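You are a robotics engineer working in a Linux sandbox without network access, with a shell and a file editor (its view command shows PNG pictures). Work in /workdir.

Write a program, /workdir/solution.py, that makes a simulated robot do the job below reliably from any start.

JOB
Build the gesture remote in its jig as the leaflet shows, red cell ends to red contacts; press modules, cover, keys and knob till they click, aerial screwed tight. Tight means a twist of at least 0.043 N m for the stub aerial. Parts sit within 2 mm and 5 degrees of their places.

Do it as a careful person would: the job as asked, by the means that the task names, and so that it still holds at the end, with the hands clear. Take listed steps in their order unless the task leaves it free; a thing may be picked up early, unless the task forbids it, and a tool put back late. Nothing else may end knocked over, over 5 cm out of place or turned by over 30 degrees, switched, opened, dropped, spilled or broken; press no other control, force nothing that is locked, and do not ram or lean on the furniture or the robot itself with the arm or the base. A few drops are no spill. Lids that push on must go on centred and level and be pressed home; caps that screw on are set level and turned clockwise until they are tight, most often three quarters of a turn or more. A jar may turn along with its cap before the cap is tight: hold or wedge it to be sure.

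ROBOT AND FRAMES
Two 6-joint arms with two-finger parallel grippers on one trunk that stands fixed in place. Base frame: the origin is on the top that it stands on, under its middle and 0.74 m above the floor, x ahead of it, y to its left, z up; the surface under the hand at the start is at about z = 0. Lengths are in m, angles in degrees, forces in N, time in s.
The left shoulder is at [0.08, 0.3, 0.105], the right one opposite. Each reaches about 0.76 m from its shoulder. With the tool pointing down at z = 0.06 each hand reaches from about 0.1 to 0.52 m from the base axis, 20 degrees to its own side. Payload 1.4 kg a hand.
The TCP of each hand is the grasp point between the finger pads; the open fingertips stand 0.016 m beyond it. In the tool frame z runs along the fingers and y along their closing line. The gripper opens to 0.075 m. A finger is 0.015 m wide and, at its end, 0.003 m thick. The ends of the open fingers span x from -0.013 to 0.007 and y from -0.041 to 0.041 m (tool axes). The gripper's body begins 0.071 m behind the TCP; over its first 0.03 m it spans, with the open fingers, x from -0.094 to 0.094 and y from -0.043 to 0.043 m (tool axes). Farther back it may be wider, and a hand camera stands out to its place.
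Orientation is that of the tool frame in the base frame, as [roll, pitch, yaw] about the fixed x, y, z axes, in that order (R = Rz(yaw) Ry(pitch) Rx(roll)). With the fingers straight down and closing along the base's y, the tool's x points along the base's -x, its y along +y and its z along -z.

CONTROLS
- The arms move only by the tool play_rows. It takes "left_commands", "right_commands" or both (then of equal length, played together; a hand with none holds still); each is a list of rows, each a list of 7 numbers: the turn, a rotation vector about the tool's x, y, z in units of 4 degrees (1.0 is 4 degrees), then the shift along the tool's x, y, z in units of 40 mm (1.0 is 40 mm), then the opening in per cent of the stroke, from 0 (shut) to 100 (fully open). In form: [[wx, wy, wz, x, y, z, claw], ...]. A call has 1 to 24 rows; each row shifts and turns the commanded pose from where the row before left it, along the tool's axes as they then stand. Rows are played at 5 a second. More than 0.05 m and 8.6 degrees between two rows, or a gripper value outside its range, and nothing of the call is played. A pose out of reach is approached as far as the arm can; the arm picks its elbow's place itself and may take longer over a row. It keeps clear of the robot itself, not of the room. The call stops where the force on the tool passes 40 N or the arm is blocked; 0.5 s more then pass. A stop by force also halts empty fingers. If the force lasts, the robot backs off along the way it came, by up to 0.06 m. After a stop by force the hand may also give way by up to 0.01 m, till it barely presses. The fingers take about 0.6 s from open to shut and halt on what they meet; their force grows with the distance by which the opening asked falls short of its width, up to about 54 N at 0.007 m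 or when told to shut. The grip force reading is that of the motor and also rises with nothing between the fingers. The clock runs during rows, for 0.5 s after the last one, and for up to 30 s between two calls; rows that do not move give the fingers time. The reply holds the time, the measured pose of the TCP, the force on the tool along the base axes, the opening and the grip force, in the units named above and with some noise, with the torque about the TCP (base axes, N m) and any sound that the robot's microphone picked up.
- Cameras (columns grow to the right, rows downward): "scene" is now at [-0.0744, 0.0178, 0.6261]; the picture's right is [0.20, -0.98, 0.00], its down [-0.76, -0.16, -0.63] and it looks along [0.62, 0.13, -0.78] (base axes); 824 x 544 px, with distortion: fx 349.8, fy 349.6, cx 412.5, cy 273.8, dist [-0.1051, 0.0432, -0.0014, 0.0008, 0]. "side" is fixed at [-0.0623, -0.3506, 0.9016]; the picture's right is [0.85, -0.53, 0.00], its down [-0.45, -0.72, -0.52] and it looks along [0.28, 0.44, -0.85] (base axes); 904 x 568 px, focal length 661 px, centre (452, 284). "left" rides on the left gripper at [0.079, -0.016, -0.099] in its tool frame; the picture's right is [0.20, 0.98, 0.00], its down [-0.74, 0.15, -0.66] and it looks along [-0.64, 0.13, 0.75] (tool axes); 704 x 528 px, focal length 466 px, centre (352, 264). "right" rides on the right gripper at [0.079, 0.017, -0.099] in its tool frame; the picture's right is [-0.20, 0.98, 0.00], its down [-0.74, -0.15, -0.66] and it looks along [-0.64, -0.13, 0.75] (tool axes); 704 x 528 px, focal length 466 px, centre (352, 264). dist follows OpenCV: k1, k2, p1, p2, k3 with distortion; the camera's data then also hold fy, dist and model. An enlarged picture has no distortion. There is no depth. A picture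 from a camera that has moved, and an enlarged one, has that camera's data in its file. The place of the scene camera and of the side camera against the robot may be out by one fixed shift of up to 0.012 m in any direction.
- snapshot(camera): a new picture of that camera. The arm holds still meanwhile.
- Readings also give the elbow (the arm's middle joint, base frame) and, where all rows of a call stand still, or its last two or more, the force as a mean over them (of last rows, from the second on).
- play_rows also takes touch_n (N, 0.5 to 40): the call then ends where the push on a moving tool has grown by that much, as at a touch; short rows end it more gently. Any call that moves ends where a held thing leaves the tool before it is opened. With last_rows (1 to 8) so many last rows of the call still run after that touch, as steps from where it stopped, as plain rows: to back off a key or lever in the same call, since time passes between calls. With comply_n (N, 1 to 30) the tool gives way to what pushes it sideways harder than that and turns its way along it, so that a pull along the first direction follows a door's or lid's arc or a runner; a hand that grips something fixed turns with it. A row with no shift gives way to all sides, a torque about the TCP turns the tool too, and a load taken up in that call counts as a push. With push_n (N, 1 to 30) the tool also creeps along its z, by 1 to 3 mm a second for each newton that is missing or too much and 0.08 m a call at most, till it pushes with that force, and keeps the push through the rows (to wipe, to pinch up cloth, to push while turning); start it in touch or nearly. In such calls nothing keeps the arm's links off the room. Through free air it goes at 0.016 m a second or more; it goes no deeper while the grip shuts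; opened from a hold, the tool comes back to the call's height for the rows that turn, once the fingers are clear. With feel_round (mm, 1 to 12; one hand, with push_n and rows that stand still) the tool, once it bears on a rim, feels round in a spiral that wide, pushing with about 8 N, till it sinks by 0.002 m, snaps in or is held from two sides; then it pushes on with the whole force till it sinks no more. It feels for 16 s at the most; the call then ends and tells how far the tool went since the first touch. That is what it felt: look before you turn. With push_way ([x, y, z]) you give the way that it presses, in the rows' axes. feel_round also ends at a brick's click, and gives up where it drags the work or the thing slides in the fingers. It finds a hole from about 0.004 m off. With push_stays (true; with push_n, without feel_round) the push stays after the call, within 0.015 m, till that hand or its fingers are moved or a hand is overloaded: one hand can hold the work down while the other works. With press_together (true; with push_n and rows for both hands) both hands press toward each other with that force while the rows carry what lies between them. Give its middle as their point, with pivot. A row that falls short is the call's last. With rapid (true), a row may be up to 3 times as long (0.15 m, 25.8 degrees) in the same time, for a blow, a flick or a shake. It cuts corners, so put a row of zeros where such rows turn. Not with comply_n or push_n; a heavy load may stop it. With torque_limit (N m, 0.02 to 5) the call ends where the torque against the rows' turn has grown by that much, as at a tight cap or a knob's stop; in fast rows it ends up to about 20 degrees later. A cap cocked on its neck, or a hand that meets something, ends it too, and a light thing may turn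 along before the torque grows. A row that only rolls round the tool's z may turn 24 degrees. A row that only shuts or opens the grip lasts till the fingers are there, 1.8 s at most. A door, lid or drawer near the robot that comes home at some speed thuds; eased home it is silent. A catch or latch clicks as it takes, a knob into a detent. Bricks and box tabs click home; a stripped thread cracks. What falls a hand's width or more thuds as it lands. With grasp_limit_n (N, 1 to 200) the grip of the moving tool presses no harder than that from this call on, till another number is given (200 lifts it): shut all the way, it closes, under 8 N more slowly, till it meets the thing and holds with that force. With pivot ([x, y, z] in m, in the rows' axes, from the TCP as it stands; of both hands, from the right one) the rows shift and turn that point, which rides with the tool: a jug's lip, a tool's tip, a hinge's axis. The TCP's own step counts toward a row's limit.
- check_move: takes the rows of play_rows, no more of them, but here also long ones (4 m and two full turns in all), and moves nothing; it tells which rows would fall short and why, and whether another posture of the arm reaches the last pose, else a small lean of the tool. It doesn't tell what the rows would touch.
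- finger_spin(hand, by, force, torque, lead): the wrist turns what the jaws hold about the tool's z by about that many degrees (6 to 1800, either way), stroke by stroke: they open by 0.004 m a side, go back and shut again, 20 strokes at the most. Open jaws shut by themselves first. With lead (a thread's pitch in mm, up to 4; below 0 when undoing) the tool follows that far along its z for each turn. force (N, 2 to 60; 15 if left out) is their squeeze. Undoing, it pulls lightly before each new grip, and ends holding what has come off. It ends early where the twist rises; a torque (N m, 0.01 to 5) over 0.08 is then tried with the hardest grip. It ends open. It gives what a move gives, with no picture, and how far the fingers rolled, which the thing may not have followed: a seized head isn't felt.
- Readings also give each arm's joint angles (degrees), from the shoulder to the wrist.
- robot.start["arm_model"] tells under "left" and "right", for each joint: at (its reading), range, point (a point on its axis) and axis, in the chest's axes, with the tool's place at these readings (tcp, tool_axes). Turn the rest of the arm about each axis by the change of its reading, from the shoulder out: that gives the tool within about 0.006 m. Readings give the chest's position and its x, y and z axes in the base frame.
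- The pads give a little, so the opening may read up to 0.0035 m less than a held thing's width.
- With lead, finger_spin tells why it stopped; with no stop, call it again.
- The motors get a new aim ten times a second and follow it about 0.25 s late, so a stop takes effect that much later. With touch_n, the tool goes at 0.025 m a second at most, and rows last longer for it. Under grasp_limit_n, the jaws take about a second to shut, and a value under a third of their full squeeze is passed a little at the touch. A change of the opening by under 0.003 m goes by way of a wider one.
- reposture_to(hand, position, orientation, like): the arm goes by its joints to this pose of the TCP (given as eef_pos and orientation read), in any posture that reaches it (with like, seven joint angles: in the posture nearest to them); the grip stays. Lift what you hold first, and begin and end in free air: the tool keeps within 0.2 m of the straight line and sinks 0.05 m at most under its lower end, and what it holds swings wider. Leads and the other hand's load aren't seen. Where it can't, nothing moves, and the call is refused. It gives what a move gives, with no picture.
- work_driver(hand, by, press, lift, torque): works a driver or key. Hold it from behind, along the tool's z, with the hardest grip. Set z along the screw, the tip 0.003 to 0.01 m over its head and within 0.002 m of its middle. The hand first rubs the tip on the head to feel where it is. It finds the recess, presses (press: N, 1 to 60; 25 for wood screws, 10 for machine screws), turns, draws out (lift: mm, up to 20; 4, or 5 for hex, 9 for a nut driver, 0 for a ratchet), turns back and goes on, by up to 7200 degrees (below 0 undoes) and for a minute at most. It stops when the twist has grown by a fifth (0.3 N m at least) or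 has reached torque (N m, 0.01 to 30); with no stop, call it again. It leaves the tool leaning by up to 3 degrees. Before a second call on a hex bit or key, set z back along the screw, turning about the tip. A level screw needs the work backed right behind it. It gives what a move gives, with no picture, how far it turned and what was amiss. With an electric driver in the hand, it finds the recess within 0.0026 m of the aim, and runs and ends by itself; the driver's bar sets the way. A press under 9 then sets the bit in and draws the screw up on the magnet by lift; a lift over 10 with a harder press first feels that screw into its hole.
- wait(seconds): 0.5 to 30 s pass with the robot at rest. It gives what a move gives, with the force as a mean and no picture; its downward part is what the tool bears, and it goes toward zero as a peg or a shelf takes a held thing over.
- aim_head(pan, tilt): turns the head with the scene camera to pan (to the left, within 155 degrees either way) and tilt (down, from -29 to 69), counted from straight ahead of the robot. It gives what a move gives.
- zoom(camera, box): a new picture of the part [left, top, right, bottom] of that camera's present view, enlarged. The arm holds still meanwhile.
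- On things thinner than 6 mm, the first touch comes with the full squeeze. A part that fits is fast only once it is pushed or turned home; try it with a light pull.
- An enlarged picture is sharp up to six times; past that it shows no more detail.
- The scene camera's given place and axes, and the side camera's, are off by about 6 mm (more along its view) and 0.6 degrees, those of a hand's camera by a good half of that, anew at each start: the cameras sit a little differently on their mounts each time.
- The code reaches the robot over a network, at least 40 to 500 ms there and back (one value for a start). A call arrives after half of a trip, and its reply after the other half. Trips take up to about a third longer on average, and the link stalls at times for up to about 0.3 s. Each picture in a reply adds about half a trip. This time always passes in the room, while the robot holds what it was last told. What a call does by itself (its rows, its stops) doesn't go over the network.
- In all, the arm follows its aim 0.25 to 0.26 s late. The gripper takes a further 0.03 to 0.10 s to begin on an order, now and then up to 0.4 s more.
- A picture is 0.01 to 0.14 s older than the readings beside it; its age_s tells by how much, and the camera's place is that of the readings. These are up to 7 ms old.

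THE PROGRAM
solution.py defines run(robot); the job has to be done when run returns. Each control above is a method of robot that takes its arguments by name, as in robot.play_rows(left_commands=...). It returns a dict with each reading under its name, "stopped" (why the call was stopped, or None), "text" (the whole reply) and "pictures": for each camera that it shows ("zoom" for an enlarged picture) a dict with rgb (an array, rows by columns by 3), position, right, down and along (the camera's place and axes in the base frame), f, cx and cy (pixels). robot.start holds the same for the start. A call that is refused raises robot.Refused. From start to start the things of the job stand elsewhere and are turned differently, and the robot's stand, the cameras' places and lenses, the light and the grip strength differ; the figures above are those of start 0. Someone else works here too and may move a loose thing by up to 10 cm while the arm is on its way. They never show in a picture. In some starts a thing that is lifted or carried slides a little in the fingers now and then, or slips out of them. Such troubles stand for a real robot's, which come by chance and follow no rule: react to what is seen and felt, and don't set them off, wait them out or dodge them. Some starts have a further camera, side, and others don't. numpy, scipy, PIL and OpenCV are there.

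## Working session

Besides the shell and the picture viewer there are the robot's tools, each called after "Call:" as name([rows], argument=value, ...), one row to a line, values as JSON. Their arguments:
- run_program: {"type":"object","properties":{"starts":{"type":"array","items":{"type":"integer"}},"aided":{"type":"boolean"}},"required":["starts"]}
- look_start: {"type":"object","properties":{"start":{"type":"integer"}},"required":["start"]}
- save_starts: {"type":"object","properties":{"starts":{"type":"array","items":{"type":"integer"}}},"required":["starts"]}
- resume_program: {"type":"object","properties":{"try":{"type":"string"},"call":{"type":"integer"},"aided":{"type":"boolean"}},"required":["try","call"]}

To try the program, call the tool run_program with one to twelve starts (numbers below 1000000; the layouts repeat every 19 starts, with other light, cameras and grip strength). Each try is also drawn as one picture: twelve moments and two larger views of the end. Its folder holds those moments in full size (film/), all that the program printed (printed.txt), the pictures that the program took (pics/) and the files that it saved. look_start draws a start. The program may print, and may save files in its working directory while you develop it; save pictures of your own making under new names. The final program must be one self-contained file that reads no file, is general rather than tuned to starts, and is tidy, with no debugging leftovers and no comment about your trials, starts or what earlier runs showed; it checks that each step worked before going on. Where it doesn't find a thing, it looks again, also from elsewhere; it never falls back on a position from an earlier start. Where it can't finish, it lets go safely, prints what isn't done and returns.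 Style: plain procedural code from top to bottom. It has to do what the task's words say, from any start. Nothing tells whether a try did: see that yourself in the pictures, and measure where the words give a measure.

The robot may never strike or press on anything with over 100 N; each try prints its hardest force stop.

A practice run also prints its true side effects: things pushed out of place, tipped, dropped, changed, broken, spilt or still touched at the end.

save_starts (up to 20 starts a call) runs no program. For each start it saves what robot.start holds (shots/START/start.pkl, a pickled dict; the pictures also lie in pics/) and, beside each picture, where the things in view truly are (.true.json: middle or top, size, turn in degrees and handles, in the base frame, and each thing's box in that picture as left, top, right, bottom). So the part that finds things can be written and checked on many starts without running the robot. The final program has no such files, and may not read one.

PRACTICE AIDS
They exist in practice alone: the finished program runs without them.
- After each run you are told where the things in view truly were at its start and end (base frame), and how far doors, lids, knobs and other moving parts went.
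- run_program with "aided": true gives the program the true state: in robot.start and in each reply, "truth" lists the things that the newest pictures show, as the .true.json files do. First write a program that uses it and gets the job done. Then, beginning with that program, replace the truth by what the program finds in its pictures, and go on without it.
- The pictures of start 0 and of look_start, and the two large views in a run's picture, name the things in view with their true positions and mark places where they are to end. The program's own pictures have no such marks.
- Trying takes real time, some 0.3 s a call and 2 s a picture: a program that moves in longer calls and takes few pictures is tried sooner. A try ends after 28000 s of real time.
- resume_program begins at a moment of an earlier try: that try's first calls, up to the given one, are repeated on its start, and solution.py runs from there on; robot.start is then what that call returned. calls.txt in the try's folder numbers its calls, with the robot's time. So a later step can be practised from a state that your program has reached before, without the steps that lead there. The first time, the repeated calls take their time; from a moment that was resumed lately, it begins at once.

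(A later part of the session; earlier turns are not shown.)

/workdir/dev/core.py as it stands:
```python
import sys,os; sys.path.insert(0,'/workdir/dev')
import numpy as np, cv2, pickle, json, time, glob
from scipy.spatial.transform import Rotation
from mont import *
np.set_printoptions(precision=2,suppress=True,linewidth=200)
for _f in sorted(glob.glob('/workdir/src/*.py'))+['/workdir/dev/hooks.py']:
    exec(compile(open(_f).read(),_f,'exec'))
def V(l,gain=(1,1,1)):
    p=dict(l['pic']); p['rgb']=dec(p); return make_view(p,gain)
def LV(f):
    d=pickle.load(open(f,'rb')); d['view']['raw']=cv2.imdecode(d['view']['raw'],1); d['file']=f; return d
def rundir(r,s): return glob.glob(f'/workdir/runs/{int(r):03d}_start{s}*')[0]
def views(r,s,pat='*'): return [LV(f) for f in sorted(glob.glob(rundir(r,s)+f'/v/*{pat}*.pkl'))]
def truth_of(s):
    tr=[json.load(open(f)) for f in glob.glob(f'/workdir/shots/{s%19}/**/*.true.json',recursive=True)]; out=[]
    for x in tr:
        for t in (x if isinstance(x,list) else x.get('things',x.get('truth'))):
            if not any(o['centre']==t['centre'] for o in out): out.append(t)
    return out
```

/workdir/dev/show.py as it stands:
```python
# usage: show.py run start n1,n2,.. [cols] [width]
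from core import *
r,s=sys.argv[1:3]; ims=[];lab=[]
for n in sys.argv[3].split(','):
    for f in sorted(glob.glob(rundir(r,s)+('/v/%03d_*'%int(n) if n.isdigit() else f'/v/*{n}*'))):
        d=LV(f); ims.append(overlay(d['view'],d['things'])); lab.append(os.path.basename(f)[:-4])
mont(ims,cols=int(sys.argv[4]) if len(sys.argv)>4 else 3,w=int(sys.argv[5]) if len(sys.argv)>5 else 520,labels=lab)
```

```bash
cd /workdir; grep -v "  view" runs/005_start0/log.txt | cut -c1-200
```

```text
   10    1 bench 0.60 [336.0 172.7 22.3] -89.71
   10    2   search cover [(8429, 0.3, 0.56, 0), (12158, 0.7, 0.56, 0)]
   10    2 found cover [393.6 -132.2 34.7] 0.29 0.70 0.56
   10    2   search board [(9202, 0.43, 0.69, 0), (4611, 0.08, 0.5, 8)]
   10    2 found board [427.4 388.8 42.5] 0.10 0.43 0.69
   10    3   search cover []
   10    3   search cell [(79, 0.14, 0.4, 46)]
   10    3   search screen module []
   10    3   search tilt module []
   10    3   search radio module []
   10    4   search buzzer [(76, 0.19, 0.23, 80), (68, 0.17, 0.2, 80), (57, 0.19, 0.18, 80), (67, 0.2, 0.2, 180)]
   10    4   search aerial []
   10    4   search cover [(-278, 0.05, -0.04, 11), (375, 0.07, 0.05, 21), (-361, 0.05, -0.05, 17), (18, 0.03, 0.0, 8)]
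   10    4   search cell [(206, 0.21, 0.67, 52)]
   10    5   search screen module []
   10    5   search tilt module [(44, 0.09, 0.12, 74), (15, 0.14, 0.03, 98), (42, 0.13, 0.11, 95)]
   10    5   search radio module [(19, 0.09, 0.04, 78)]
   10    5   search buzzer [(444, 0.73, 0.71, 0), (263, 0.24, 0.71, 169), (274, 0.28, 0.71, 80), (267, 0.24, 0.7, 80)]
   10    5   search aerial []
   10    5 found buzzer [335.7 430.6 25.0] 0.05 0.73 0.71
   10    6   search screen module [(114, 0.21, 0.3, 46), (66, 0.14, 0.11, 100), (70, 0.15, 0.08, 111), (70, 0.11, 0.09, 93)]
   10    6   search blue key [(122, 0.12, 0.61, 167), (121, 0.16, 0.59, 90), (139, 0.29, 0.63, 90), (121, 0.17, 0.61, 90)]
   10    7   search cover [(10195, 0.02, 0.45, 10), (11342, 0.06, 0.47, 10), (9058, 0.03, 0.39, 13), (9133, 0.03, 0.44, 11)]
   10    7   search cell [(595, 0.03, 0.51, 49), (571, 0.01, 0.48, 25), (606, 0.05, 0.54, 24), (589, 0.05, 0.55, 50)]
   10    8   search screen module [(816, 0.0, 0.4, 39), (749, 0.01, 0.37, 46), (673, 0.0, 0.36, 19), (549, 0.0, 0.35, 46)]
   10    8   search aerial [(1015, 0.04, 0.71, 91), (1078, 0.03, 0.84, 91), (1007, 0.14, 0.72, 2), (1034, 0.03, 0.78, 91)]
   10    8   search cover [(4255, 0.02, 0.19, 11), (3544, 0.02, 0.15, 11)]
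   10    8   search buzzer [(-9, 0.11, -0.02, 74), (-8, 0.1, -0.02, 180)]
   10    9   search cell [(202, 0.04, 0.38, 49), (211, 0.18, 0.34, 48), (190, 0.06, 0.26, 26), (206, 0.07, 0.24, 1)]
   10    9   search screen module []
   10    9   search tilt module []
   10    9   search radio module []
   10    9   search aerial [(474, 0.15, 0.35, 91), (310, 0.08, 0.35, 1), (318, 0.1, 0.25, 91)]
   10   10   search screen module []
   10   10   search blue key [(206, 0.1, 0.58, 90), (210, 0.11, 0.55, 80), (189, 0.05, 0.53, 180), (199, 0.09, 0.53, 0)]
   10   10   search screen module []
   10   11   search blue key [(63, 0.06, 0.18, 90), (47, 0.08, 0.13, 180), (47, 0.08, 0.15, 90), (34, 0.08, 0.11, 90)]
   10   11   search buzzer [(131, 0.04, 0.65, 80), (126, 0.03, 0.64, 80), (122, 0.04, 0.64, 80), (124, 0.04, 0.66, 80)]
   10   12   search cover [(1064, 0.04, 0.18, 13), (1685, 0.08, 0.28, 19), (1155, 0.09, 0.19, 17), (1445, 0.11, 0.23, 11)]
   10   12   search cell [(192, 0.01, 0.47, 24), (186, 0.01, 0.44, 24), (168, 0.02, 0.38, 0), (130, 0.02, 0.58, 48)]
   10   13   search screen module [(1091, 0.52, 0.81, 0), (837, 0.31, 0.71, 171), (614, 0.35, 0.73, 27), (1093, 0.52, 0.81, 0)]
   10   13   search tilt module [(84, 0.03, 0.32, 180), (64, 0.03, 0.29, 64), (57, 0.03, 0.22, 90)]
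   10   13   search radio module [(114, 0.02, 0.38, 180), (79, 0.02, 0.26, 102)]
   10   13   search aerial [(385, 0.2, 0.48, 91), (291, 0.18, 0.36, 91)]
   10   13 found screen module [472.6 59.0 24.7] 0.07 0.52 0.81
   10   13   search white key [(188, 0.23, 0.84, 90), (173, 0.2, 0.81, 90), (169, 0.19, 0.83, 112), (144, 0.08, 0.69, 0)]
   10   14   search screen module [(241, 0.01, 0.12, 17), (210, 0.02, 0.1, 39)]
   10   14   search cover []
   10   15   search cell [(397, 0.05, 0.38, 23), (403, 0.05, 0.38, 25), (379, 0.05, 0.38, 45), (413, 0.1, 0.36, 0)]
   10   15   search tilt module [(151, 0.03, 0.24, 90), (137, 0.01, 0.22, 180), (122, 0.01, 0.18, 180), (118, 0.03, 0.17, 90)]
   10   15   search radio module [(178, 0.02, 0.26, 102), (184, 0.02, 0.25, 180), (152, 0.02, 0.2, 180)]
   10   15   search aerial [(839, 0.11, 0.54, 91), (907, 0.14, 0.55, 91)]
   10   15   search buzzer []
   10   16   search screen module []
   10   16   search cover []
   10   16   search cell []
   10   16   search tilt module []
   10   16   search radio module []
   10   16   search aerial [(63, 0.12, 0.04, 91)]
   10   17   search yellow key [(268, 0.04, 0.78, 90), (263, 0.02, 0.74, 90), (275, 0.04, 0.78, 90), (267, 0.01, 0.75, 0)]
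   10   17   search buzzer [(220, 0.04, 0.52, 80), (227, 0.06, 0.55, 80), (229, 0.07, 0.51, 80), (217, 0.06, 0.47, 180)]
   10   17   search screen module []
   10   17   search cover [(-120, 0.02, -0.01, 11), (92, 0.03, 0.01, 14)]
   10   17   search cell [(236, 0.02, 0.46, 50), (212, 0.02, 0.24, 1), (212, 0.01, 0.26, 25), (200, 0.03, 0.25, 24)]
   10   18   search tilt module [(162, 0.05, 0.26, 90), (130, 0.07, 0.26, 64), (141, 0.03, 0.22, 180), (145, 0.03, 0.27, 73)]
   10   18   search radio module [(148, 0.05, 0.21, 102), (131, 0.04, 0.21, 78), (111, 0.06, 0.2, 61)]
   10   18   search aerial [(173, 0.03, 0.15, 91), (126, 0.02, 0.12, 91)]
   10   18   search white key [(111, 0.01, 0.31, 90), (110, 0.01, 0.3, 0), (109, 0.01, 0.3, 90), (109, 0.01, 0.3, 90)]
   10   19   search white key [(107, 0.01, 0.3, 90), (104, 0.01, 0.29, 90), (104, 0.01, 0.29, 0), (103, 0.01, 0.29, 90)]
   10   19   search buzzer [(82, 0.08, 0.18, 180), (64, 0.02, 0.16, 80), (74, 0.05, 0.18, 80), (62, 0.05, 0.14, 0)]
   10   19   search screen module []
   10   19   search cover [(272, 0.03, 0.03, 13), (274, 0.03, 0.04, 13), (344, 0.02, 0.04, 10), (97, 0.02, 0.01, 20)]
   10   20   search cell [(189, 0.15, 0.21, 22), (172, 0.01, 0.21, 48), (156, 0.06, 0.43, 49), (188, 0.02, 0.23, 1)]
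   10   20   search tilt module [(42, 0.11, 0.08, 90), (41, 0.11, 0.08, 90), (34, 0.02, 0.07, 90)]
   10   20   search radio module [(31, 0.04, 0.05, 102), (18, 0.04, 0.03, 78)]
   10   20   search aerial [(778, 0.21, 0.76, 91), (658, 0.21, 0.61, 15)]
   10   21   search white key [(96, 0.01, 0.27, 90), (95, 0.0, 0.28, 90), (93, 0.0, 0.26, 90), (93, 0.01, 0.26, 90)]
   10   21   search buzzer [(29, 0.03, 0.07, 80), (31, 0.03, 0.08, 80), (19, 0.03, 0.05, 0), (18, 0.03, 0.04, 0)]
   10   21   search screen module []
   10   21   search cover []
   10   21   search cell [(258, 0.04, 0.25, 25), (245, 0.04, 0.24, 0), (209, 0.03, 0.24, 50), (188, 0.03, 0.19, 20)]
   10   21   search tilt module []
   10   22   search radio module []
   10   22   search aerial [(683, 0.06, 0.46, 91), (577, 0.05, 0.58, 1), (809, 0.19, 0.58, 91), (682, 0.17, 0.5, 91)]
   10   22   search buzzer []
   10   22   search screen module []
   10   22   search cover [(0, 0.0, 0.0, 13), (0, 0.0, 0.0, 11), (0, 0.0, 0.0, 13)]
   10   22   search cell []
   10   23   search tilt module []
   10   23   search radio module []
   10   23   search aerial [(0, 0.0, 0.0, 91)]
   10   23   search screen module []
   10   24   search cover [(3707, 0.03, 0.29, 11), (2948, 0.03, 0.26, 11), (3103, 0.03, 0.2, 12), (2645, 0.03, 0.18, 6)]
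   10   24   search cell []
   10   24   search tilt module []
   10   24   search radio module []
   10   24   search aerial [(84, 0.2, 0.08, 91)]
   10   25   search screen module [(527, 0.0, 0.31, 46), (501, 0.01, 0.29, 39)]
   10   25   search cover [(9442, 0.03, 0.57, 16), (9200, 0.02, 0.55, 11), (8849, 0.03, 0.55, 12), (8935, 0.03, 0.54, 13)]
   10   25   search cell [(471, 0.01, 0.67, 48), (487, 0.01, 0.68, 24), (489, 0.01, 0.62, 24), (470, 0.01, 0.69, 0)]
   10   26   search tilt module [(170, 0.02, 0.33, 90), (151, 0.02, 0.29, 90), (153, 0.01, 0.28, 90), (155, 0.01, 0.29, 180)]
   10   26   search radio module [(179, 0.02, 0.31, 102), (179, 0.01, 0.29, 180), (162, 0.01, 0.27, 102), (153, 0.01, 0.29, 61)]
   10   26   search aerial [(677, 0.01, 0.65, 0), (706, 0.02, 0.76, 91), (751, 0.02, 0.63, 91), (692, 0.03, 0.64, 91)]
   10   26   search buzzer [(134, 0.08, 0.39, 80), (120, 0.04, 0.38, 80), (115, 0.05, 0.37, 80), (107, 0.1, 0.31, 80)]
   10   27   search screen module []
   10   27   search cover [(10236, 0.07, 0.66, 13), (9246, 0.05, 0.58, 9), (8323, 0.03, 0.58, 9), (8109, 0.03, 0.56, 12)]
   10   27   search cell [(203, 0.12, 0.24, 0), (179, 0.1, 0.23, 46), (173, 0.09, 0.21, 26), (174, 0.09, 0.28, 17)]
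   10   28   search tilt module [(53, 0.09, 0.11, 90), (50, 0.09, 0.13, 64), (39, 0.02, 0.09, 180)]
   10   28   search radio module [(33, 0.08, 0.06, 102), (11, 0.03, 0.02, 180)]
   10   28   search aerial [(489, 0.04, 0.48, 91), (438, 0.04, 0.43, 91), (563, 0.13, 0.58, 91)]
   10   28   search buzzer [(32, 0.1, 0.1, 80), (10, 0.13, 0.03, 180)]
   10   28   search screen module []
   10   29   search cell [(175, 0.1, 0.23, 0), (133, 0.09, 0.17, 20), (144, 0.09, 0.32, 27), (130, 0.08, 0.37, 48)]
   10   29   search tilt module [(-1, 0.04, -0.0, 73)]
   10   29   search radio module []
   10   29   search aerial [(409, 0.14, 0.38, 91)]
   10   30   search screen module [(377, 0.01, 0.18, 39), (337, 0.02, 0.17, 9)]
   10   30   search cover []
   10   30   search cell [(434, 0.06, 0.4, 23), (408, 0.04, 0.39, 23), (467, 0.12, 0.4, 0), (380, 0.05, 0.4, 50)]
   10   30   search aerial [(865, 0.04, 0.6, 91), (875, 0.04, 0.6, 91)]
   10   31   search buzzer [(362, 0.13, 0.7, 170), (312, 0.04, 0.72, 80), (345, 0.08, 0.68, 80), (333, 0.07, 0.69, 80)]
   10   31   search screen module [(238, 0.0, 0.13, 46), (207, 0.0, 0.19, 100), (176, 0.0, 0.13, 39), (180, 0.05, 0.14, 110)]
   10   31   search cover [(0, 0.0, 0.0, 0), (0, 0.0, 0.0, 0)]
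   10   32   search cell [(512, 0.1, 0.48, 28), (546, 0.13, 0.5, 0), (491, 0.12, 0.46, 49), (450, 0.12, 0.51, 21)]
   10   32   search tilt module [(269, 0.06, 0.47, 90), (248, 0.06, 0.45, 90), (210, 0.04, 0.32, 180), (205, 0.05, 0.43, 73)]
   10   32   search radio module [(281, 0.06, 0.44, 102), (232, 0.05, 0.35, 102), (219, 0.06, 0.41, 78), (156, 0.03, 0.23, 102)]
   10   32   search aerial [(334, 0.02, 0.29, 91), (404, 0.03, 0.35, 91)]
   10   32   search buzzer [(9, 0.05, 0.02, 80)]
   10   33   search screen module []
   10   33   search cover []
   10   33   search cell []
   10   33   search tilt module []
   10   33   search radio module [(10, 0.07, 0.02, 61)]
   10   34   search aerial [(181, 0.03, 0.13, 91)]
   10   34   search yellow key [(194, 0.11, 0.64, 90), (213, 0.22, 0.62, 79), (181, 0.09, 0.59, 90), (178, 0.11, 0.59, 180)]
   10   34   search yellow key [(157, 0.24, 0.44, 100), (151, 0.26, 0.46, 78), (93, 0.06, 0.36, 90), (100, 0.05, 0.45, 0)]
   10   34   search buzzer [(33, 0.05, 0.19, 80), (35, 0.04, 0.19, 0), (36, 0.05, 0.19, 80), (31, 0.01, 0.18, 80)]
   10   34   search screen module [(29, 0.09, 0.07, 46), (31, 0.07, 0.08, 46), (28, 0.15, 0.04, 39), (17, 0.09, 0.03, 39)]
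   10   35   search cover [(19, 0.02, 0.0, 9), (31, 0.02, 0.0, 9), (-79, 0.04, -0.01, 12), (-81, 0.04, -0.01, 12)]
   10   35   search cell [(34, 0.02, 0.08, 22), (34, 0.02, 0.08, 48), (31, 0.02, 0.09, 0), (33, 0.07, 0.06, 51)]
   10   35   search tilt module [(37, 0.06, 0.19, 73), (36, 0.07, 0.14, 64), (29, 0.04, 0.16, 64), (33, 0.07, 0.13, 90)]
   10   36   search radio module [(34, 0.05, 0.15, 78), (39, 0.1, 0.12, 61), (31, 0.07, 0.1, 78), (35, 0.09, 0.11, 102)]
   10   36   search aerial [(51, 0.02, 0.05, 91)]
   10   36   search cover []
   10   37   search screen module []
   10   37   search buzzer [(227, 0.3, 0.71, 84), (201, 0.25, 0.71, 86), (148, 0.16, 0.53, 80), (153, 0.17, 0.58, 75)]
   10   37   search cell [(688, 0.52, 0.7, 2), (477, 0.18, 0.69, 9), (497, 0.33, 0.74, 27), (384, 0.2, 0.61, 48)]
   10   37   search tilt module [(84, 0.1, 0.31, 65)]
   10   38   search radio module [(107, 0.08, 0.34, 78), (101, 0.19, 0.28, 61), (83, 0.08, 0.21, 102), (80, 0.08, 0.21, 102)]
   10   38   search aerial []
   10   38 found cell [262.1 269.0 24.4] 1.98 0.52 0.70
   10   38   search tilt module [(35, 0.09, 0.1, 79), (45, 0.05, 0.15, 73), (31, 0.08, 0.1, 64)]
   10   38   search purple key [(341, 0.65, 0.82, 0), (224, 0.24, 0.8, 90), (226, 0.28, 0.78, 90), (281, 0.49, 0.76, 180)]
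   10   38 found purple key [201.8 246.9 23.9] 0.08 0.65 0.82
   10   39   search knob [(109, 0.92, 0.24, 180), (103, 0.82, 0.24, 1), (93, 0.93, 0.2, 117), (107, 0.9, 0.23, 62)]
   10   39   search purple key [(182, 0.09, 0.81, 180), (186, 0.19, 0.72, 9), (174, 0.24, 0.7, 103), (164, 0.15, 0.68, 90)]
   10   40   search tilt module [(470, 0.49, 0.85, 1), (462, 0.47, 0.85, 1), (470, 0.49, 0.85, 1), (473, 0.5, 0.85, 1)]
   10   40 found tilt module [220.3 -231.8 6.0] 0.80 0.50 0.85
   10   40   search yellow key [(231, 0.66, 0.63, 0), (212, 0.58, 0.61, 180), (146, 0.24, 0.6, 90), (144, 0.24, 0.59, 90)]
   10   40 found yellow key [201.7 -145.0 24.0] 0.15 0.66 0.63
   10   40   search screen module []
   10   40   search blue key [(250, 0.54, 0.72, 0), (143, 0.14, 0.69, 90), (148, 0.13, 0.67, 90), (149, 0.12, 0.77, 90)]
   10   40 found blue key [152.0 -150.3 5.9] 0.17 0.54 0.72
   10   40   search white key [(34, 0.11, 0.23, 90), (24, 0.04, 0.21, 90), (25, 0.06, 0.21, 90), (30, 0.06, 0.28, 101)]
   10   41   search cell [(31, 0.13, 0.16, 62), (14, 0.05, 0.07, 26)]
   10   41   search radio module [(250, 0.54, 0.66, 0), (250, 0.54, 0.65, 0), (249, 0.53, 0.65, 0), (131, 0.26, 0.36, 1)]
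   10   41   search red key [(50, 0.17, 0.25, 170)]
   10   42   search knob [(370, 0.28, 0.6, 109), (299, 0.12, 0.66, 90), (603, 0.75, 0.59, 0), (399, 0.35, 0.55, 72)]
   10   42 found knob [159.8 247.7 8.2] 0.10 0.75 0.59
   10   42   search tilt module [(57, 0.13, 0.22, 64), (42, 0.11, 0.12, 102), (30, 0.05, 0.14, 74)]
   10   42   search cover []
   10   42   search screen module []
   10   42   search buzzer [(164, 0.12, 0.61, 80), (130, 0.1, 0.58, 80), (129, 0.1, 0.56, 80), (116, 0.06, 0.51, 80)]
   10   43   search cell [(566, 0.3, 0.69, 7), (469, 0.29, 0.64, 53), (576, 0.4, 0.64, 49), (428, 0.18, 0.65, 42)]
   10   43   search radio module [(80, 0.08, 0.19, 109), (76, 0.07, 0.23, 102), (71, 0.05, 0.18, 180), (74, 0.07, 0.27, 78)]
   10   43   search aerial []
   10   43 found cell [137.3 199.9 14.0] 49.31 0.40 0.64
   10   43   search white key [(116, 0.15, 0.59, 90), (118, 0.18, 0.56, 90), (122, 0.17, 0.6, 90), (118, 0.13, 0.61, 89)]
   10   44   search white key [(289, 0.05, 0.76, 90), (294, 0.06, 0.77, 180), (297, 0.08, 0.76, 90), (292, 0.08, 0.74, 0)]
   10   44   search white key [(194, 0.11, 0.5, 77), (177, 0.08, 0.49, 76), (175, 0.09, 0.49, 90), (164, 0.07, 0.43, 90)]
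   10   44   search yellow key [(122, 0.01, 0.36, 180), (119, 0.01, 0.35, 90), (117, 0.01, 0.35, 90), (113, 0.02, 0.33, 0)]
   10   45   search yellow key [(97, 0.01, 0.33, 90), (94, 0.01, 0.35, 180), (93, 0.02, 0.32, 90), (80, 0.01, 0.3, 90)]
   10   45   search green key [(139, 0.15, 0.79, 90), (132, 0.13, 0.74, 90), (154, 0.23, 0.73, 99), (185, 0.44, 0.62, 12)]
   10   45   search white key [(117, 0.18, 0.56, 90), (116, 0.18, 0.55, 90), (117, 0.15, 0.59, 90), (117, 0.17, 0.58, 90)]
   10   46   search cell [(16, 0.2, 0.05, 38)]
   10   46   search radio module [(53, 0.13, 0.24, 102)]
   10   46   search red key [(184, 0.27, 0.8, 90), (291, 0.71, 0.83, 0), (178, 0.26, 0.86, 79), (246, 0.59, 0.77, 179)]
   10   46 found red key [251.6 60.7 24.0] 0.21 0.71 0.83
   10   47   search cell [(-3, 0.07, -0.02, 47), (6, 0.06, 0.03, 23)]
   10   47   search red key [(59, 0.15, 0.27, 179), (80, 0.4, 0.34, 101), (53, 0.2, 0.25, 90), (53, 0.23, 0.24, 89)]
   10   47   search radio module [(296, 0.42, 0.56, 0), (296, 0.42, 0.56, 0), (300, 0.44, 0.55, 2)]
   10   47 found radio module [180.1 -99.1 7.4] 1.66 0.44 0.55
   10   48   search green key [(140, 0.15, 0.71, 90), (183, 0.44, 0.59, 12), (134, 0.13, 0.73, 90), (138, 0.16, 0.74, 90)]
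   10   48 found green key [134.3 17.2 7.7] 12.33 0.44 0.59
   10   48   search white key [(114, 0.18, 0.54, 90), (129, 0.19, 0.65, 91), (128, 0.18, 0.66, 89), (110, 0.16, 0.53, 90)]
   10   48   search white key [(353, 0.04, 0.92, 90), (361, 0.05, 0.91, 90), (349, 0.03, 0.92, 0), (340, 0.04, 0.88, 90)]
   10   48   search white key [(255, 0.09, 0.75, 90), (247, 0.1, 0.66, 90), (243, 0.15, 0.71, 90), (269, 0.2, 0.66, 0)]
   10   49   search white key [(158, 0.18, 0.41, 90), (126, 0.11, 0.36, 90), (121, 0.13, 0.36, 100), (123, 0.18, 0.3, 82)]
   10   49   search white key [(341, 0.15, 0.76, 180), (336, 0.14, 0.75, 90), (349, 0.23, 0.81, 90), (328, 0.15, 0.74, 0)]
   10   49 found white key [121.6 -664.2 8.0] 90.10 0.23 0.81
   10   49   search white key [(158, 0.18, 0.41, 90), (118, 0.09, 0.34, 90), (126, 0.14, 0.35, 90), (121, 0.17, 0.3, 82)]
   10   50   search cover [(2815, 0.02, 0.36, 8), (2913, 0.04, 0.37, 9), (2386, 0.03, 0.29, 13), (3024, 0.02, 0.33, 9)]
   10   50   search screen module [(780, 0.0, 0.46, 46), (679, 0.0, 0.42, 39), (580, 0.0, 0.39, 46)]
   10   50   search cell [(701, 0.05, 0.76, 22), (634, 0.04, 0.78, 48), (652, 0.03, 0.75, 0), (595, 0.03, 0.8, 21)]
   10   51   search aerial [(986, 0.13, 0.75, 1), (1056, 0.12, 0.77, 91), (814, 0.02, 0.77, 91), (737, 0.03, 0.69, 91)]
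   10   51   search tilt module []
   10   51   search cover [(961, 0.01, 0.09, 0), (1106, 0.02, 0.1, 11)]
   10   51   search screen module []
   10   51   search radio module []
   10   52   search buzzer [(25, 0.04, 0.07, 80), (36, 0.05, 0.1, 180), (27, 0.04, 0.07, 180)]
   10   52   search cell [(232, 0.1, 0.41, 53), (213, 0.04, 0.42, 48), (220, 0.05, 0.31, 28), (195, 0.04, 0.23, 0)]
   10   52   search aerial [(491, 0.21, 0.33, 91), (379, 0.09, 0.42, 0), (384, 0.06, 0.32, 91)]
   10   53   search cell [(251, 0.12, 0.3, 0), (229, 0.1, 0.31, 48), (211, 0.09, 0.25, 27), (218, 0.1, 0.33, 17)]
   10   53   search screen module []
   10   53   search radio module [(60, 0.08, 0.11, 102), (27, 0.03, 0.05, 180)]
   10   54   search cover [(9594, 0.07, 0.67, 10), (8803, 0.04, 0.61, 15), (10150, 0.11, 0.7, 9), (8157, 0.03, 0.57, 5)]
   10   54   search tilt module [(71, 0.09, 0.15, 90), (55, 0.02, 0.13, 180), (60, 0.08, 0.15, 64)]
   10   54   search aerial [(586, 0.09, 0.55, 91), (575, 0.13, 0.6, 91), (484, 0.04, 0.47, 91), (403, 0.02, 0.41, 91)]
   10   54   search cell []
   10   54   search screen module []
   10   54   search radio module []
   10   55   search cover [(5554, 0.03, 0.38, 12), (5510, 0.02, 0.4, 11), (5104, 0.02, 0.35, 11), (4868, 0.03, 0.38, 13)]
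   10   55   search tilt module []
   10   55   search aerial [(87, 0.2, 0.08, 91)]
   10   55   search buzzer [(296, 0.07, 0.74, 0), (287, 0.04, 0.75, 180), (280, 0.03, 0.75, 80), (285, 0.04, 0.75, 180)]
   10   56   search cell [(449, 0.02, 0.65, 25), (429, 0.02, 0.62, 49), (405, 0.01, 0.68, 0), (374, 0.02, 0.46, 90)]
   10   56   search screen module [(445, 0.01, 0.3, 46), (348, 0.0, 0.3, 39)]
   10   56   search radio module [(219, 0.02, 0.56, 102), (187, 0.02, 0.48, 78), (181, 0.02, 0.35, 102), (174, 0.01, 0.66, 61)]
   10   56   search cover [(7417, 0.02, 0.46, 13), (7255, 0.03, 0.45, 11), (7723, 0.02, 0.52, 14), (7686, 0.03, 0.51, 15)]
   10   57   search tilt module [(183, 0.02, 0.52, 90), (170, 0.02, 0.47, 90), (171, 0.02, 0.6, 73), (160, 0.01, 0.66, 64)]
   10   57   search aerial [(603, 0.01, 0.63, 0), (620, 0.02, 0.61, 91), (496, 0.03, 0.67, 91)]
   10   57   search buzzer [(57, 0.1, 0.17, 180), (39, 0.12, 0.12, 82), (25, 0.09, 0.07, 0), (29, 0.04, 0.09, 80)]
   10   57   search cell [(221, 0.09, 0.29, 0), (183, 0.1, 0.23, 24), (164, 0.05, 0.37, 24), (155, 0.09, 0.43, 50)]
   10   58   search screen module []
   10   58   search radio module []
   10   58   search cover [(6043, 0.02, 0.37, 11), (6098, 0.03, 0.4, 11), (6224, 0.02, 0.41, 11), (5936, 0.03, 0.39, 11)]
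   10   58   search tilt module [(32, 0.05, 0.08, 73)]
   10   58   search aerial [(417, 0.07, 0.43, 91)]
   10   59   search cell []
   10   59   search screen module []
   10   60   search cover []
   10   60   search aerial [(61, 0.21, 0.03, 91)]
   10   60   search cell [(443, 0.2, 0.39, 51), (452, 0.16, 0.38, 0), (474, 0.17, 0.46, 19), (440, 0.16, 0.5, 24)]
   10   60   search screen module [(370, 0.05, 0.42, 110), (584, 0.38, 0.52, 39), (492, 0.31, 0.58, 47)]
   10   60   search radio module [(463, 0.21, 0.66, 61), (365, 0.13, 0.58, 102)]
   10   61   search cover [(1003, 0.06, 0.07, 13), (886, 0.05, 0.06, 13), (952, 0.05, 0.06, 11), (1026, 0.05, 0.07, 11)]
   10   61   search tilt module [(418, 0.22, 0.6, 64), (365, 0.16, 0.58, 90), (264, 0.14, 0.48, 73)]
   10   61   search aerial [(998, 0.15, 0.65, 91), (1023, 0.24, 0.54, 91)]
   10   61   search white key [(167, 0.38, 0.77, 102), (176, 0.42, 0.77, 105), (164, 0.4, 0.72, 79), (170, 0.36, 0.75, 77)]
   10   61 found white key [143.9 130.5 8.8] 105.29 0.42 0.77
   10   62   search white key [(46, 0.12, 0.22, 90), (34, 0.16, 0.15, 90), (44, 0.07, 0.21, 0), (36, 0.07, 0.17, 90)]
   10   62   search screen module [(92, 0.03, 0.08, 39), (85, 0.02, 0.06, 19)]
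   10   62   search blue key [(15, 0.04, 0.07, 180), (9, 0.03, 0.05, 90), (4, 0.03, 0.02, 90), (9, 0.05, 0.04, 0)]
   10   62   search screen module [(391, 0.02, 0.27, 19), (309, 0.03, 0.23, 39), (270, 0.0, 0.19, 0), (239, 0.01, 0.2, 46)]
   10   62   search blue key []
   10   63   search tilt module [(74, 0.04, 0.25, 90), (67, 0.03, 0.23, 90), (67, 0.05, 0.24, 90), (55, 0.04, 0.19, 90)]
   10   63   search cover [(67, 0.04, 0.01, 11), (8, 0.03, 0.0, 11), (-51, 0.03, -0.01, 11)]
   10   64   search radio module [(96, 0.04, 0.26, 102), (81, 0.03, 0.23, 180), (80, 0.02, 0.23, 102), (70, 0.07, 0.2, 102)]
   10   64   search screen module [(240, 0.01, 0.24, 46), (175, 0.0, 0.19, 39), (180, 0.0, 0.2, 19)]
   10   64   search cell [(266, 0.09, 0.51, 0), (262, 0.1, 0.45, 49), (258, 0.08, 0.46, 28), (198, 0.02, 0.44, 45)]
   10   65   search buzzer [(157, 0.04, 0.68, 80), (153, 0.03, 0.67, 80), (155, 0.05, 0.67, 180), (151, 0.03, 0.69, 0)]
   10   65   search aerial [(442, 0.12, 0.65, 91), (356, 0.04, 0.5, 91), (390, 0.12, 0.7, 3), (309, 0.02, 0.46, 91)]
   10   65   search tilt module [(16, 0.09, 0.05, 98)]
   10   66   search radio module [(2, 0.09, 0.0, 102)]
   10   66   search screen module []
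   10   66   search cell [(145, 0.22, 0.22, 28), (130, 0.24, 0.2, 48), (139, 0.2, 0.27, 1)]
   10   66   search buzzer [(89, 0.13, 0.37, 180), (85, 0.09, 0.36, 80), (83, 0.11, 0.33, 0), (91, 0.17, 0.34, 10)]
   10   67   search aerial [(360, 0.38, 0.4, 10), (224, 0.01, 0.45, 91)]
   10   67 found aerial [360.7 518.0 40.9] 9.93 0.38 0.40
   98   68 cmp cell [-10.7 9.9 7.0] 0 49.31 166.00 159.91
   98   68 cmp cell [-10.9 13.0 -0.6] 0 1.98 97.00 96.85
   98   68 cmp cell [49.1 -295.0 17.4] 104 1.98 -173.00 96.85
   98   68 cmp board [-12.6 13.8 -0.5] 0 0.10 -90.00 -89.77
   98   68 cmp tilt module [-8.7 14.2 -0.0] 0 0.80 -22.00 -21.52
   98   68 cmp screen module [-10.4 15.0 -0.3] 0 0.07 98.00 98.10
   98   68 cmp radio module [-9.9 13.9 0.4] 0 1.66 111.00 -68.30
   98   68 cmp buzzer [-12.3 13.6 0.0] 0 0.05 110.00 20.04
   98   68 cmp cover [-9.4 14.8 -1.3] 0 0.29 0.00 -0.02
   98   68 cmp blue key [-9.0 13.7 -0.1] 0 0.17 -3.00 -2.86
   98   68 cmp purple key [-11.2 12.9 -0.1] 0 0.08 -155.00 -6.23
   98   68 cmp yellow key [-9.3 14.0 0.0] 0 0.15 48.00 -5.32
   98   68 cmp green key [-10.7 13.2 1.7] 0 12.33 -137.00 10.69
   98   68 cmp red key [-10.4 13.7 -0.0] 0 0.21 -23.00 -7.32
   98   68 cmp white key [-12.1 9.5 2.8] 0 105.29 164.00 -126.31
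   98   68 cmp knob [-11.2 12.7 0.2] 0 0.10 62.00 -1.03
  114   68 fingers left 0.41 [2.2 -0.3 2.3 0.0 0.2 0.2]
  114   68 locate left 0.33 [3.7 16.3 -0.6 2.0 0.3 -1.1]
  119   69 fingers left 0.43 [2.2 -0.4 2.6 -0.3 0.2 0.0]
  119   69 locate left 0.59 [-12.8 1.2 -1.0 0.5 0.7 0.0]
  123   69 fingers left 0.26 [2.4 -0.3 1.8 -0.2 0.3 0.1]
  123   69 locate left 0.51 [-9.7 4.6 4.0 -1.9 1.3 -0.9]
  128   69 fingers left 0.38 [2.8 -0.6 1.5 -0.4 0.3 -0.0]
  128   69 locate left 0.64 [-12.0 3.7 -2.7 -0.2 -0.4 0.2]
  133   70 fingers left 0.40 [2.5 -0.3 1.1 -0.1 0.1 0.2]
  133   70 locate left 0.49 [-0.4 0.1 -0.0 0.3 0.3 -0.3]
  133   70 errors [-0.2 -0.2 0.4 0.4 -0.8 0.3 -0.3 0.9 -0.3 -0.1 -0.0 -0.0 -0.5 0.1 -0.9 -0.3 -0.4 0.0 0.4 0.8]
  150   70 fingers right 0.26 [1.7 -2.5 -0.7 -0.2 0.0 0.1]
  150   70 locate right 0.57 [-7.6 8.7 -8.8 -2.3 0.5 -1.6]
  155   70 fingers right 0.40 [1.6 -2.9 -1.1 0.3 0.1 0.3]
  155   71 locate right 0.65 [-4.2 1.8 1.6 -0.2 -0.7 -0.3]
  159   71 fingers right 0.36 [2.1 -2.7 -2.5 0.1 0.1 0.2]
  159   71 locate right 0.65 [-0.1 -1.4 0.1 0.0 0.1 0.3]
  164   71 fingers right 0.42 [2.2 -2.7 -2.7 0.4 -0.1 0.5]
  164   71 locate right 0.61 [-0.1 0.5 0.6 0.0 -0.1 -0.3]
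  169   71 fingers right 0.37 [2.3 -2.7 -3.5 0.2 -0.1 0.2]
  169   72 locate right 0.44 [-2.1 1.3 -2.2 -0.1 0.2 0.5]
  169   72 errors [0.1 -0.0 0.2 0.5 0.5 0.6 -0.3 1.0 -0.0 -1.0 -1.0 0.0 -0.6 -0.2 0.3 0.3 0.1 0.1 -0.0 0.1]
  185   72 locate left 0.52 [5.1 0.0 -6.0 -0.2 -0.9 0.0]
  185   72   search cell [(314, 0.2, 0.53, 5), (298, 0.14, 0.54, 16)]
  185   72 look cell None None None
  195   72 locate left 0.47 [-0.0 -0.9 0.9 -0.6 -0.2 -0.1]
  195   73   search cell [(473, 0.34, 0.73, 23), (464, 0.24, 0.7, 1), (375, 0.29, 0.54, 40), (400, 0.3, 0.56, 37)]
  195   73 look cell [1.7 -4.5 10.3] 23.12 18.84
  199   73 locate left 0.74 [0.0 -0.4 -0.5 -0.1 -0.1 0.1]
  199   73 look board [0.5 0.7 -1.5] 0.57 25.62
  210   73 locate left 0.00 [-0.0 0.0 0.0 -0.0 -0.0 -0.0]
  210   74   search screen module [(883, 0.39, 0.73, 0), (882, 0.38, 0.73, 0), (886, 0.39, 0.73, 0)]
  210   74 look screen module [-0.2 -2.6 -0.6] 0.34 17.17
  224   74 locate right 0.00 [0.0 0.0 0.0 0.0 0.0 -0.0]
  224   74   search tilt module [(472, 0.58, 0.9, 1), (474, 0.58, 0.9, 1), (470, 0.57, 0.9, 1), (472, 0.58, 0.9, 1)]
  224   74 look tilt module [-3.1 -2.6 -2.7] 0.96 -3.36
  241   74 locate left 0.00 [0.0 0.0 0.0 0.0 -0.0 -0.0]
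  241   75   search radio module [(295, 0.44, 0.57, 2), (238, 0.32, 0.52, 11), (297, 0.45, 0.56, 1), (204, 0.29, 0.46, 62)]
  241   75 look radio module [-3.3 -2.3 0.1] 1.43 0.43
  257   75 locate left 0.00 [0.0 -0.0 0.0 -0.0 -0.0 0.0]
  257   75   search buzzer [(228, 0.51, 0.7, 0), (154, 0.21, 0.67, 81), (174, 0.23, 0.66, 164), (117, 0.2, 0.47, 74)]
  257   75 look buzzer [-0.3 1.4 0.0] 0.41 17.75
  269   76 locate right 0.35 [1.1 1.9 0.4 -0.2 -0.1 0.4]
  269   76 look cover [-1.1 -1.4 1.3] 0.26 17.79
  290   76 locate left 0.00 [0.0 0.0 0.0 -0.0 0.0 0.0]
  290   76   search blue key []
  290   76 look blue key None None None
  297   76 locate left 0.65 [0.5 0.0 -3.0 0.1 -0.8 0.0]
  297   77   search purple key [(273, 0.55, 0.85, 0), (162, 0.16, 0.77, 90), (139, 0.16, 0.75, 90), (128, 0.17, 0.72, 90)]
  297   77 look purple key [0.8 0.3 -3.2] 0.23 14.53
  304   77 locate left 0.53 [2.2 2.1 -4.9 0.8 -0.8 0.3]
  304   77   search yellow key [(215, 0.57, 0.66, 0), (206, 0.53, 0.64, 180), (149, 0.22, 0.65, 90), (139, 0.24, 0.59, 90)]
  304   77 look yellow key [0.2 -0.4 -1.7] 0.33 16.13
  307   77 locate left 0.00 [0.4 0.0 0.3 -0.0 -0.0 0.0]
  307   77   search green key [(215, 0.4, 0.77, 0), (152, 0.17, 0.71, 89), (117, 0.14, 0.67, 90), (178, 0.29, 0.71, 180)]
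  307   77 look green key [-0.2 -0.0 -1.2] 0.35 0.31
  310   78 locate left 0.10 [0.7 1.4 0.5 0.1 -0.1 0.1]
  310   78   search red key [(299, 0.63, 0.87, 0), (188, 0.2, 0.85, 90), (254, 0.51, 0.81, 180), (168, 0.23, 0.74, 89)]
  310   78 look red key [-0.6 -1.3 -1.0] 0.18 16.81
  321   78 locate left 0.74 [4.6 0.0 -9.9 -0.2 -1.8 0.2]
  321   78   search white key [(239, 0.76, 0.9, 1), (78, 0.19, 0.56, 90), (99, 0.28, 0.69, 102), (62, 0.22, 0.39, 91)]
  321   78 look white key [6.0 3.5 -11.6] 0.87 -9.05
  327   79   reply left 3 {}  {'left hand out of reach, approached as far as the arm can': "row 1 (row 1: the arm would meet the robot's body; short by 0.005 m and 1.0 degrees)"} F [-0.3 -0.4 1.4] w 3
  328   79   reply left 3 {}  {'left hand out of reach, approached as far as the arm can': "row 1 (row 1: the arm would meet the robot's body; short by 0.006 m and 1.0 degrees)"} F [-1.0 -0.4 0.9] w 3
  329   79   reply left 3 {}  {'left hand out of reach, approached as far as the arm can': "row 1 (row 1: the arm would meet the robot's body; short by 0.006 m and 1.0 degrees)"} F [0.1 0.4 0.9] w 36.
  329   79 locate left 0.46 [1.9 0.0 -3.2 -0.1 -0.9 0.0]
  329   79   search knob [(334, 0.67, 0.45, 1), (244, 0.26, 0.48, 107), (127, 0.16, 0.32, 89), (182, 0.2, 0.42, 90)]
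  329   79 look knob [1.0 1.4 -3.2] 0.86 -3.25
  334   79 locate left 0.20 [-0.0 0.9 -0.9 -0.2 0.1 0.2]
  334   79   search aerial []
  334   79 look aerial None None None
```

```bash
cd /workdir && python dev/show.py 5 0 scan 2 780
```

```text
(no output)
```

View /tmp/a.png

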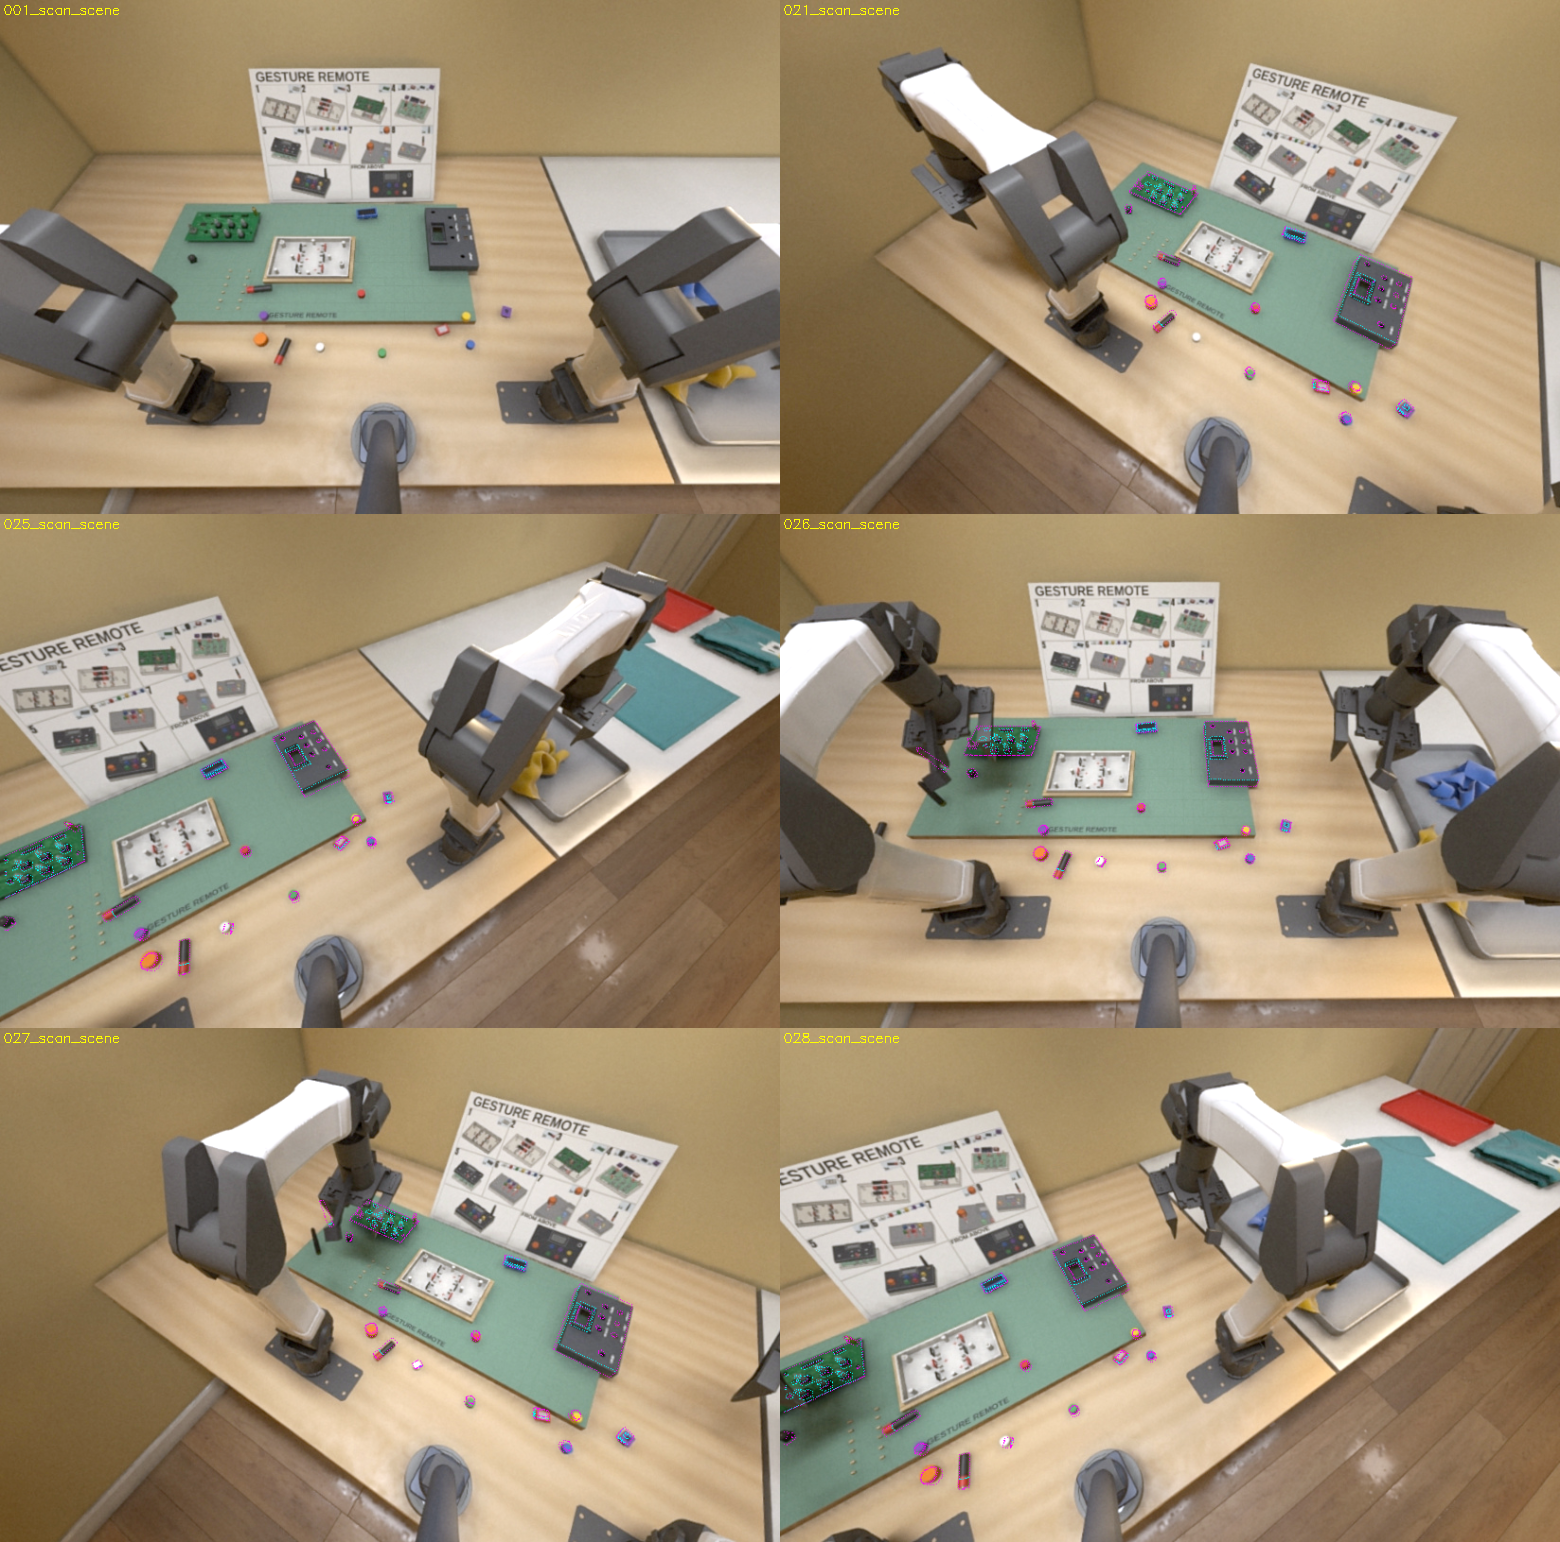

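```bash
cd /workdir && python dev/show.py 5 0 look 4 420 && cp /tmp/a.png /tmp/b.png && python dev/show.py 5 0 calibrate 4 420
```

```text
(no output)
```

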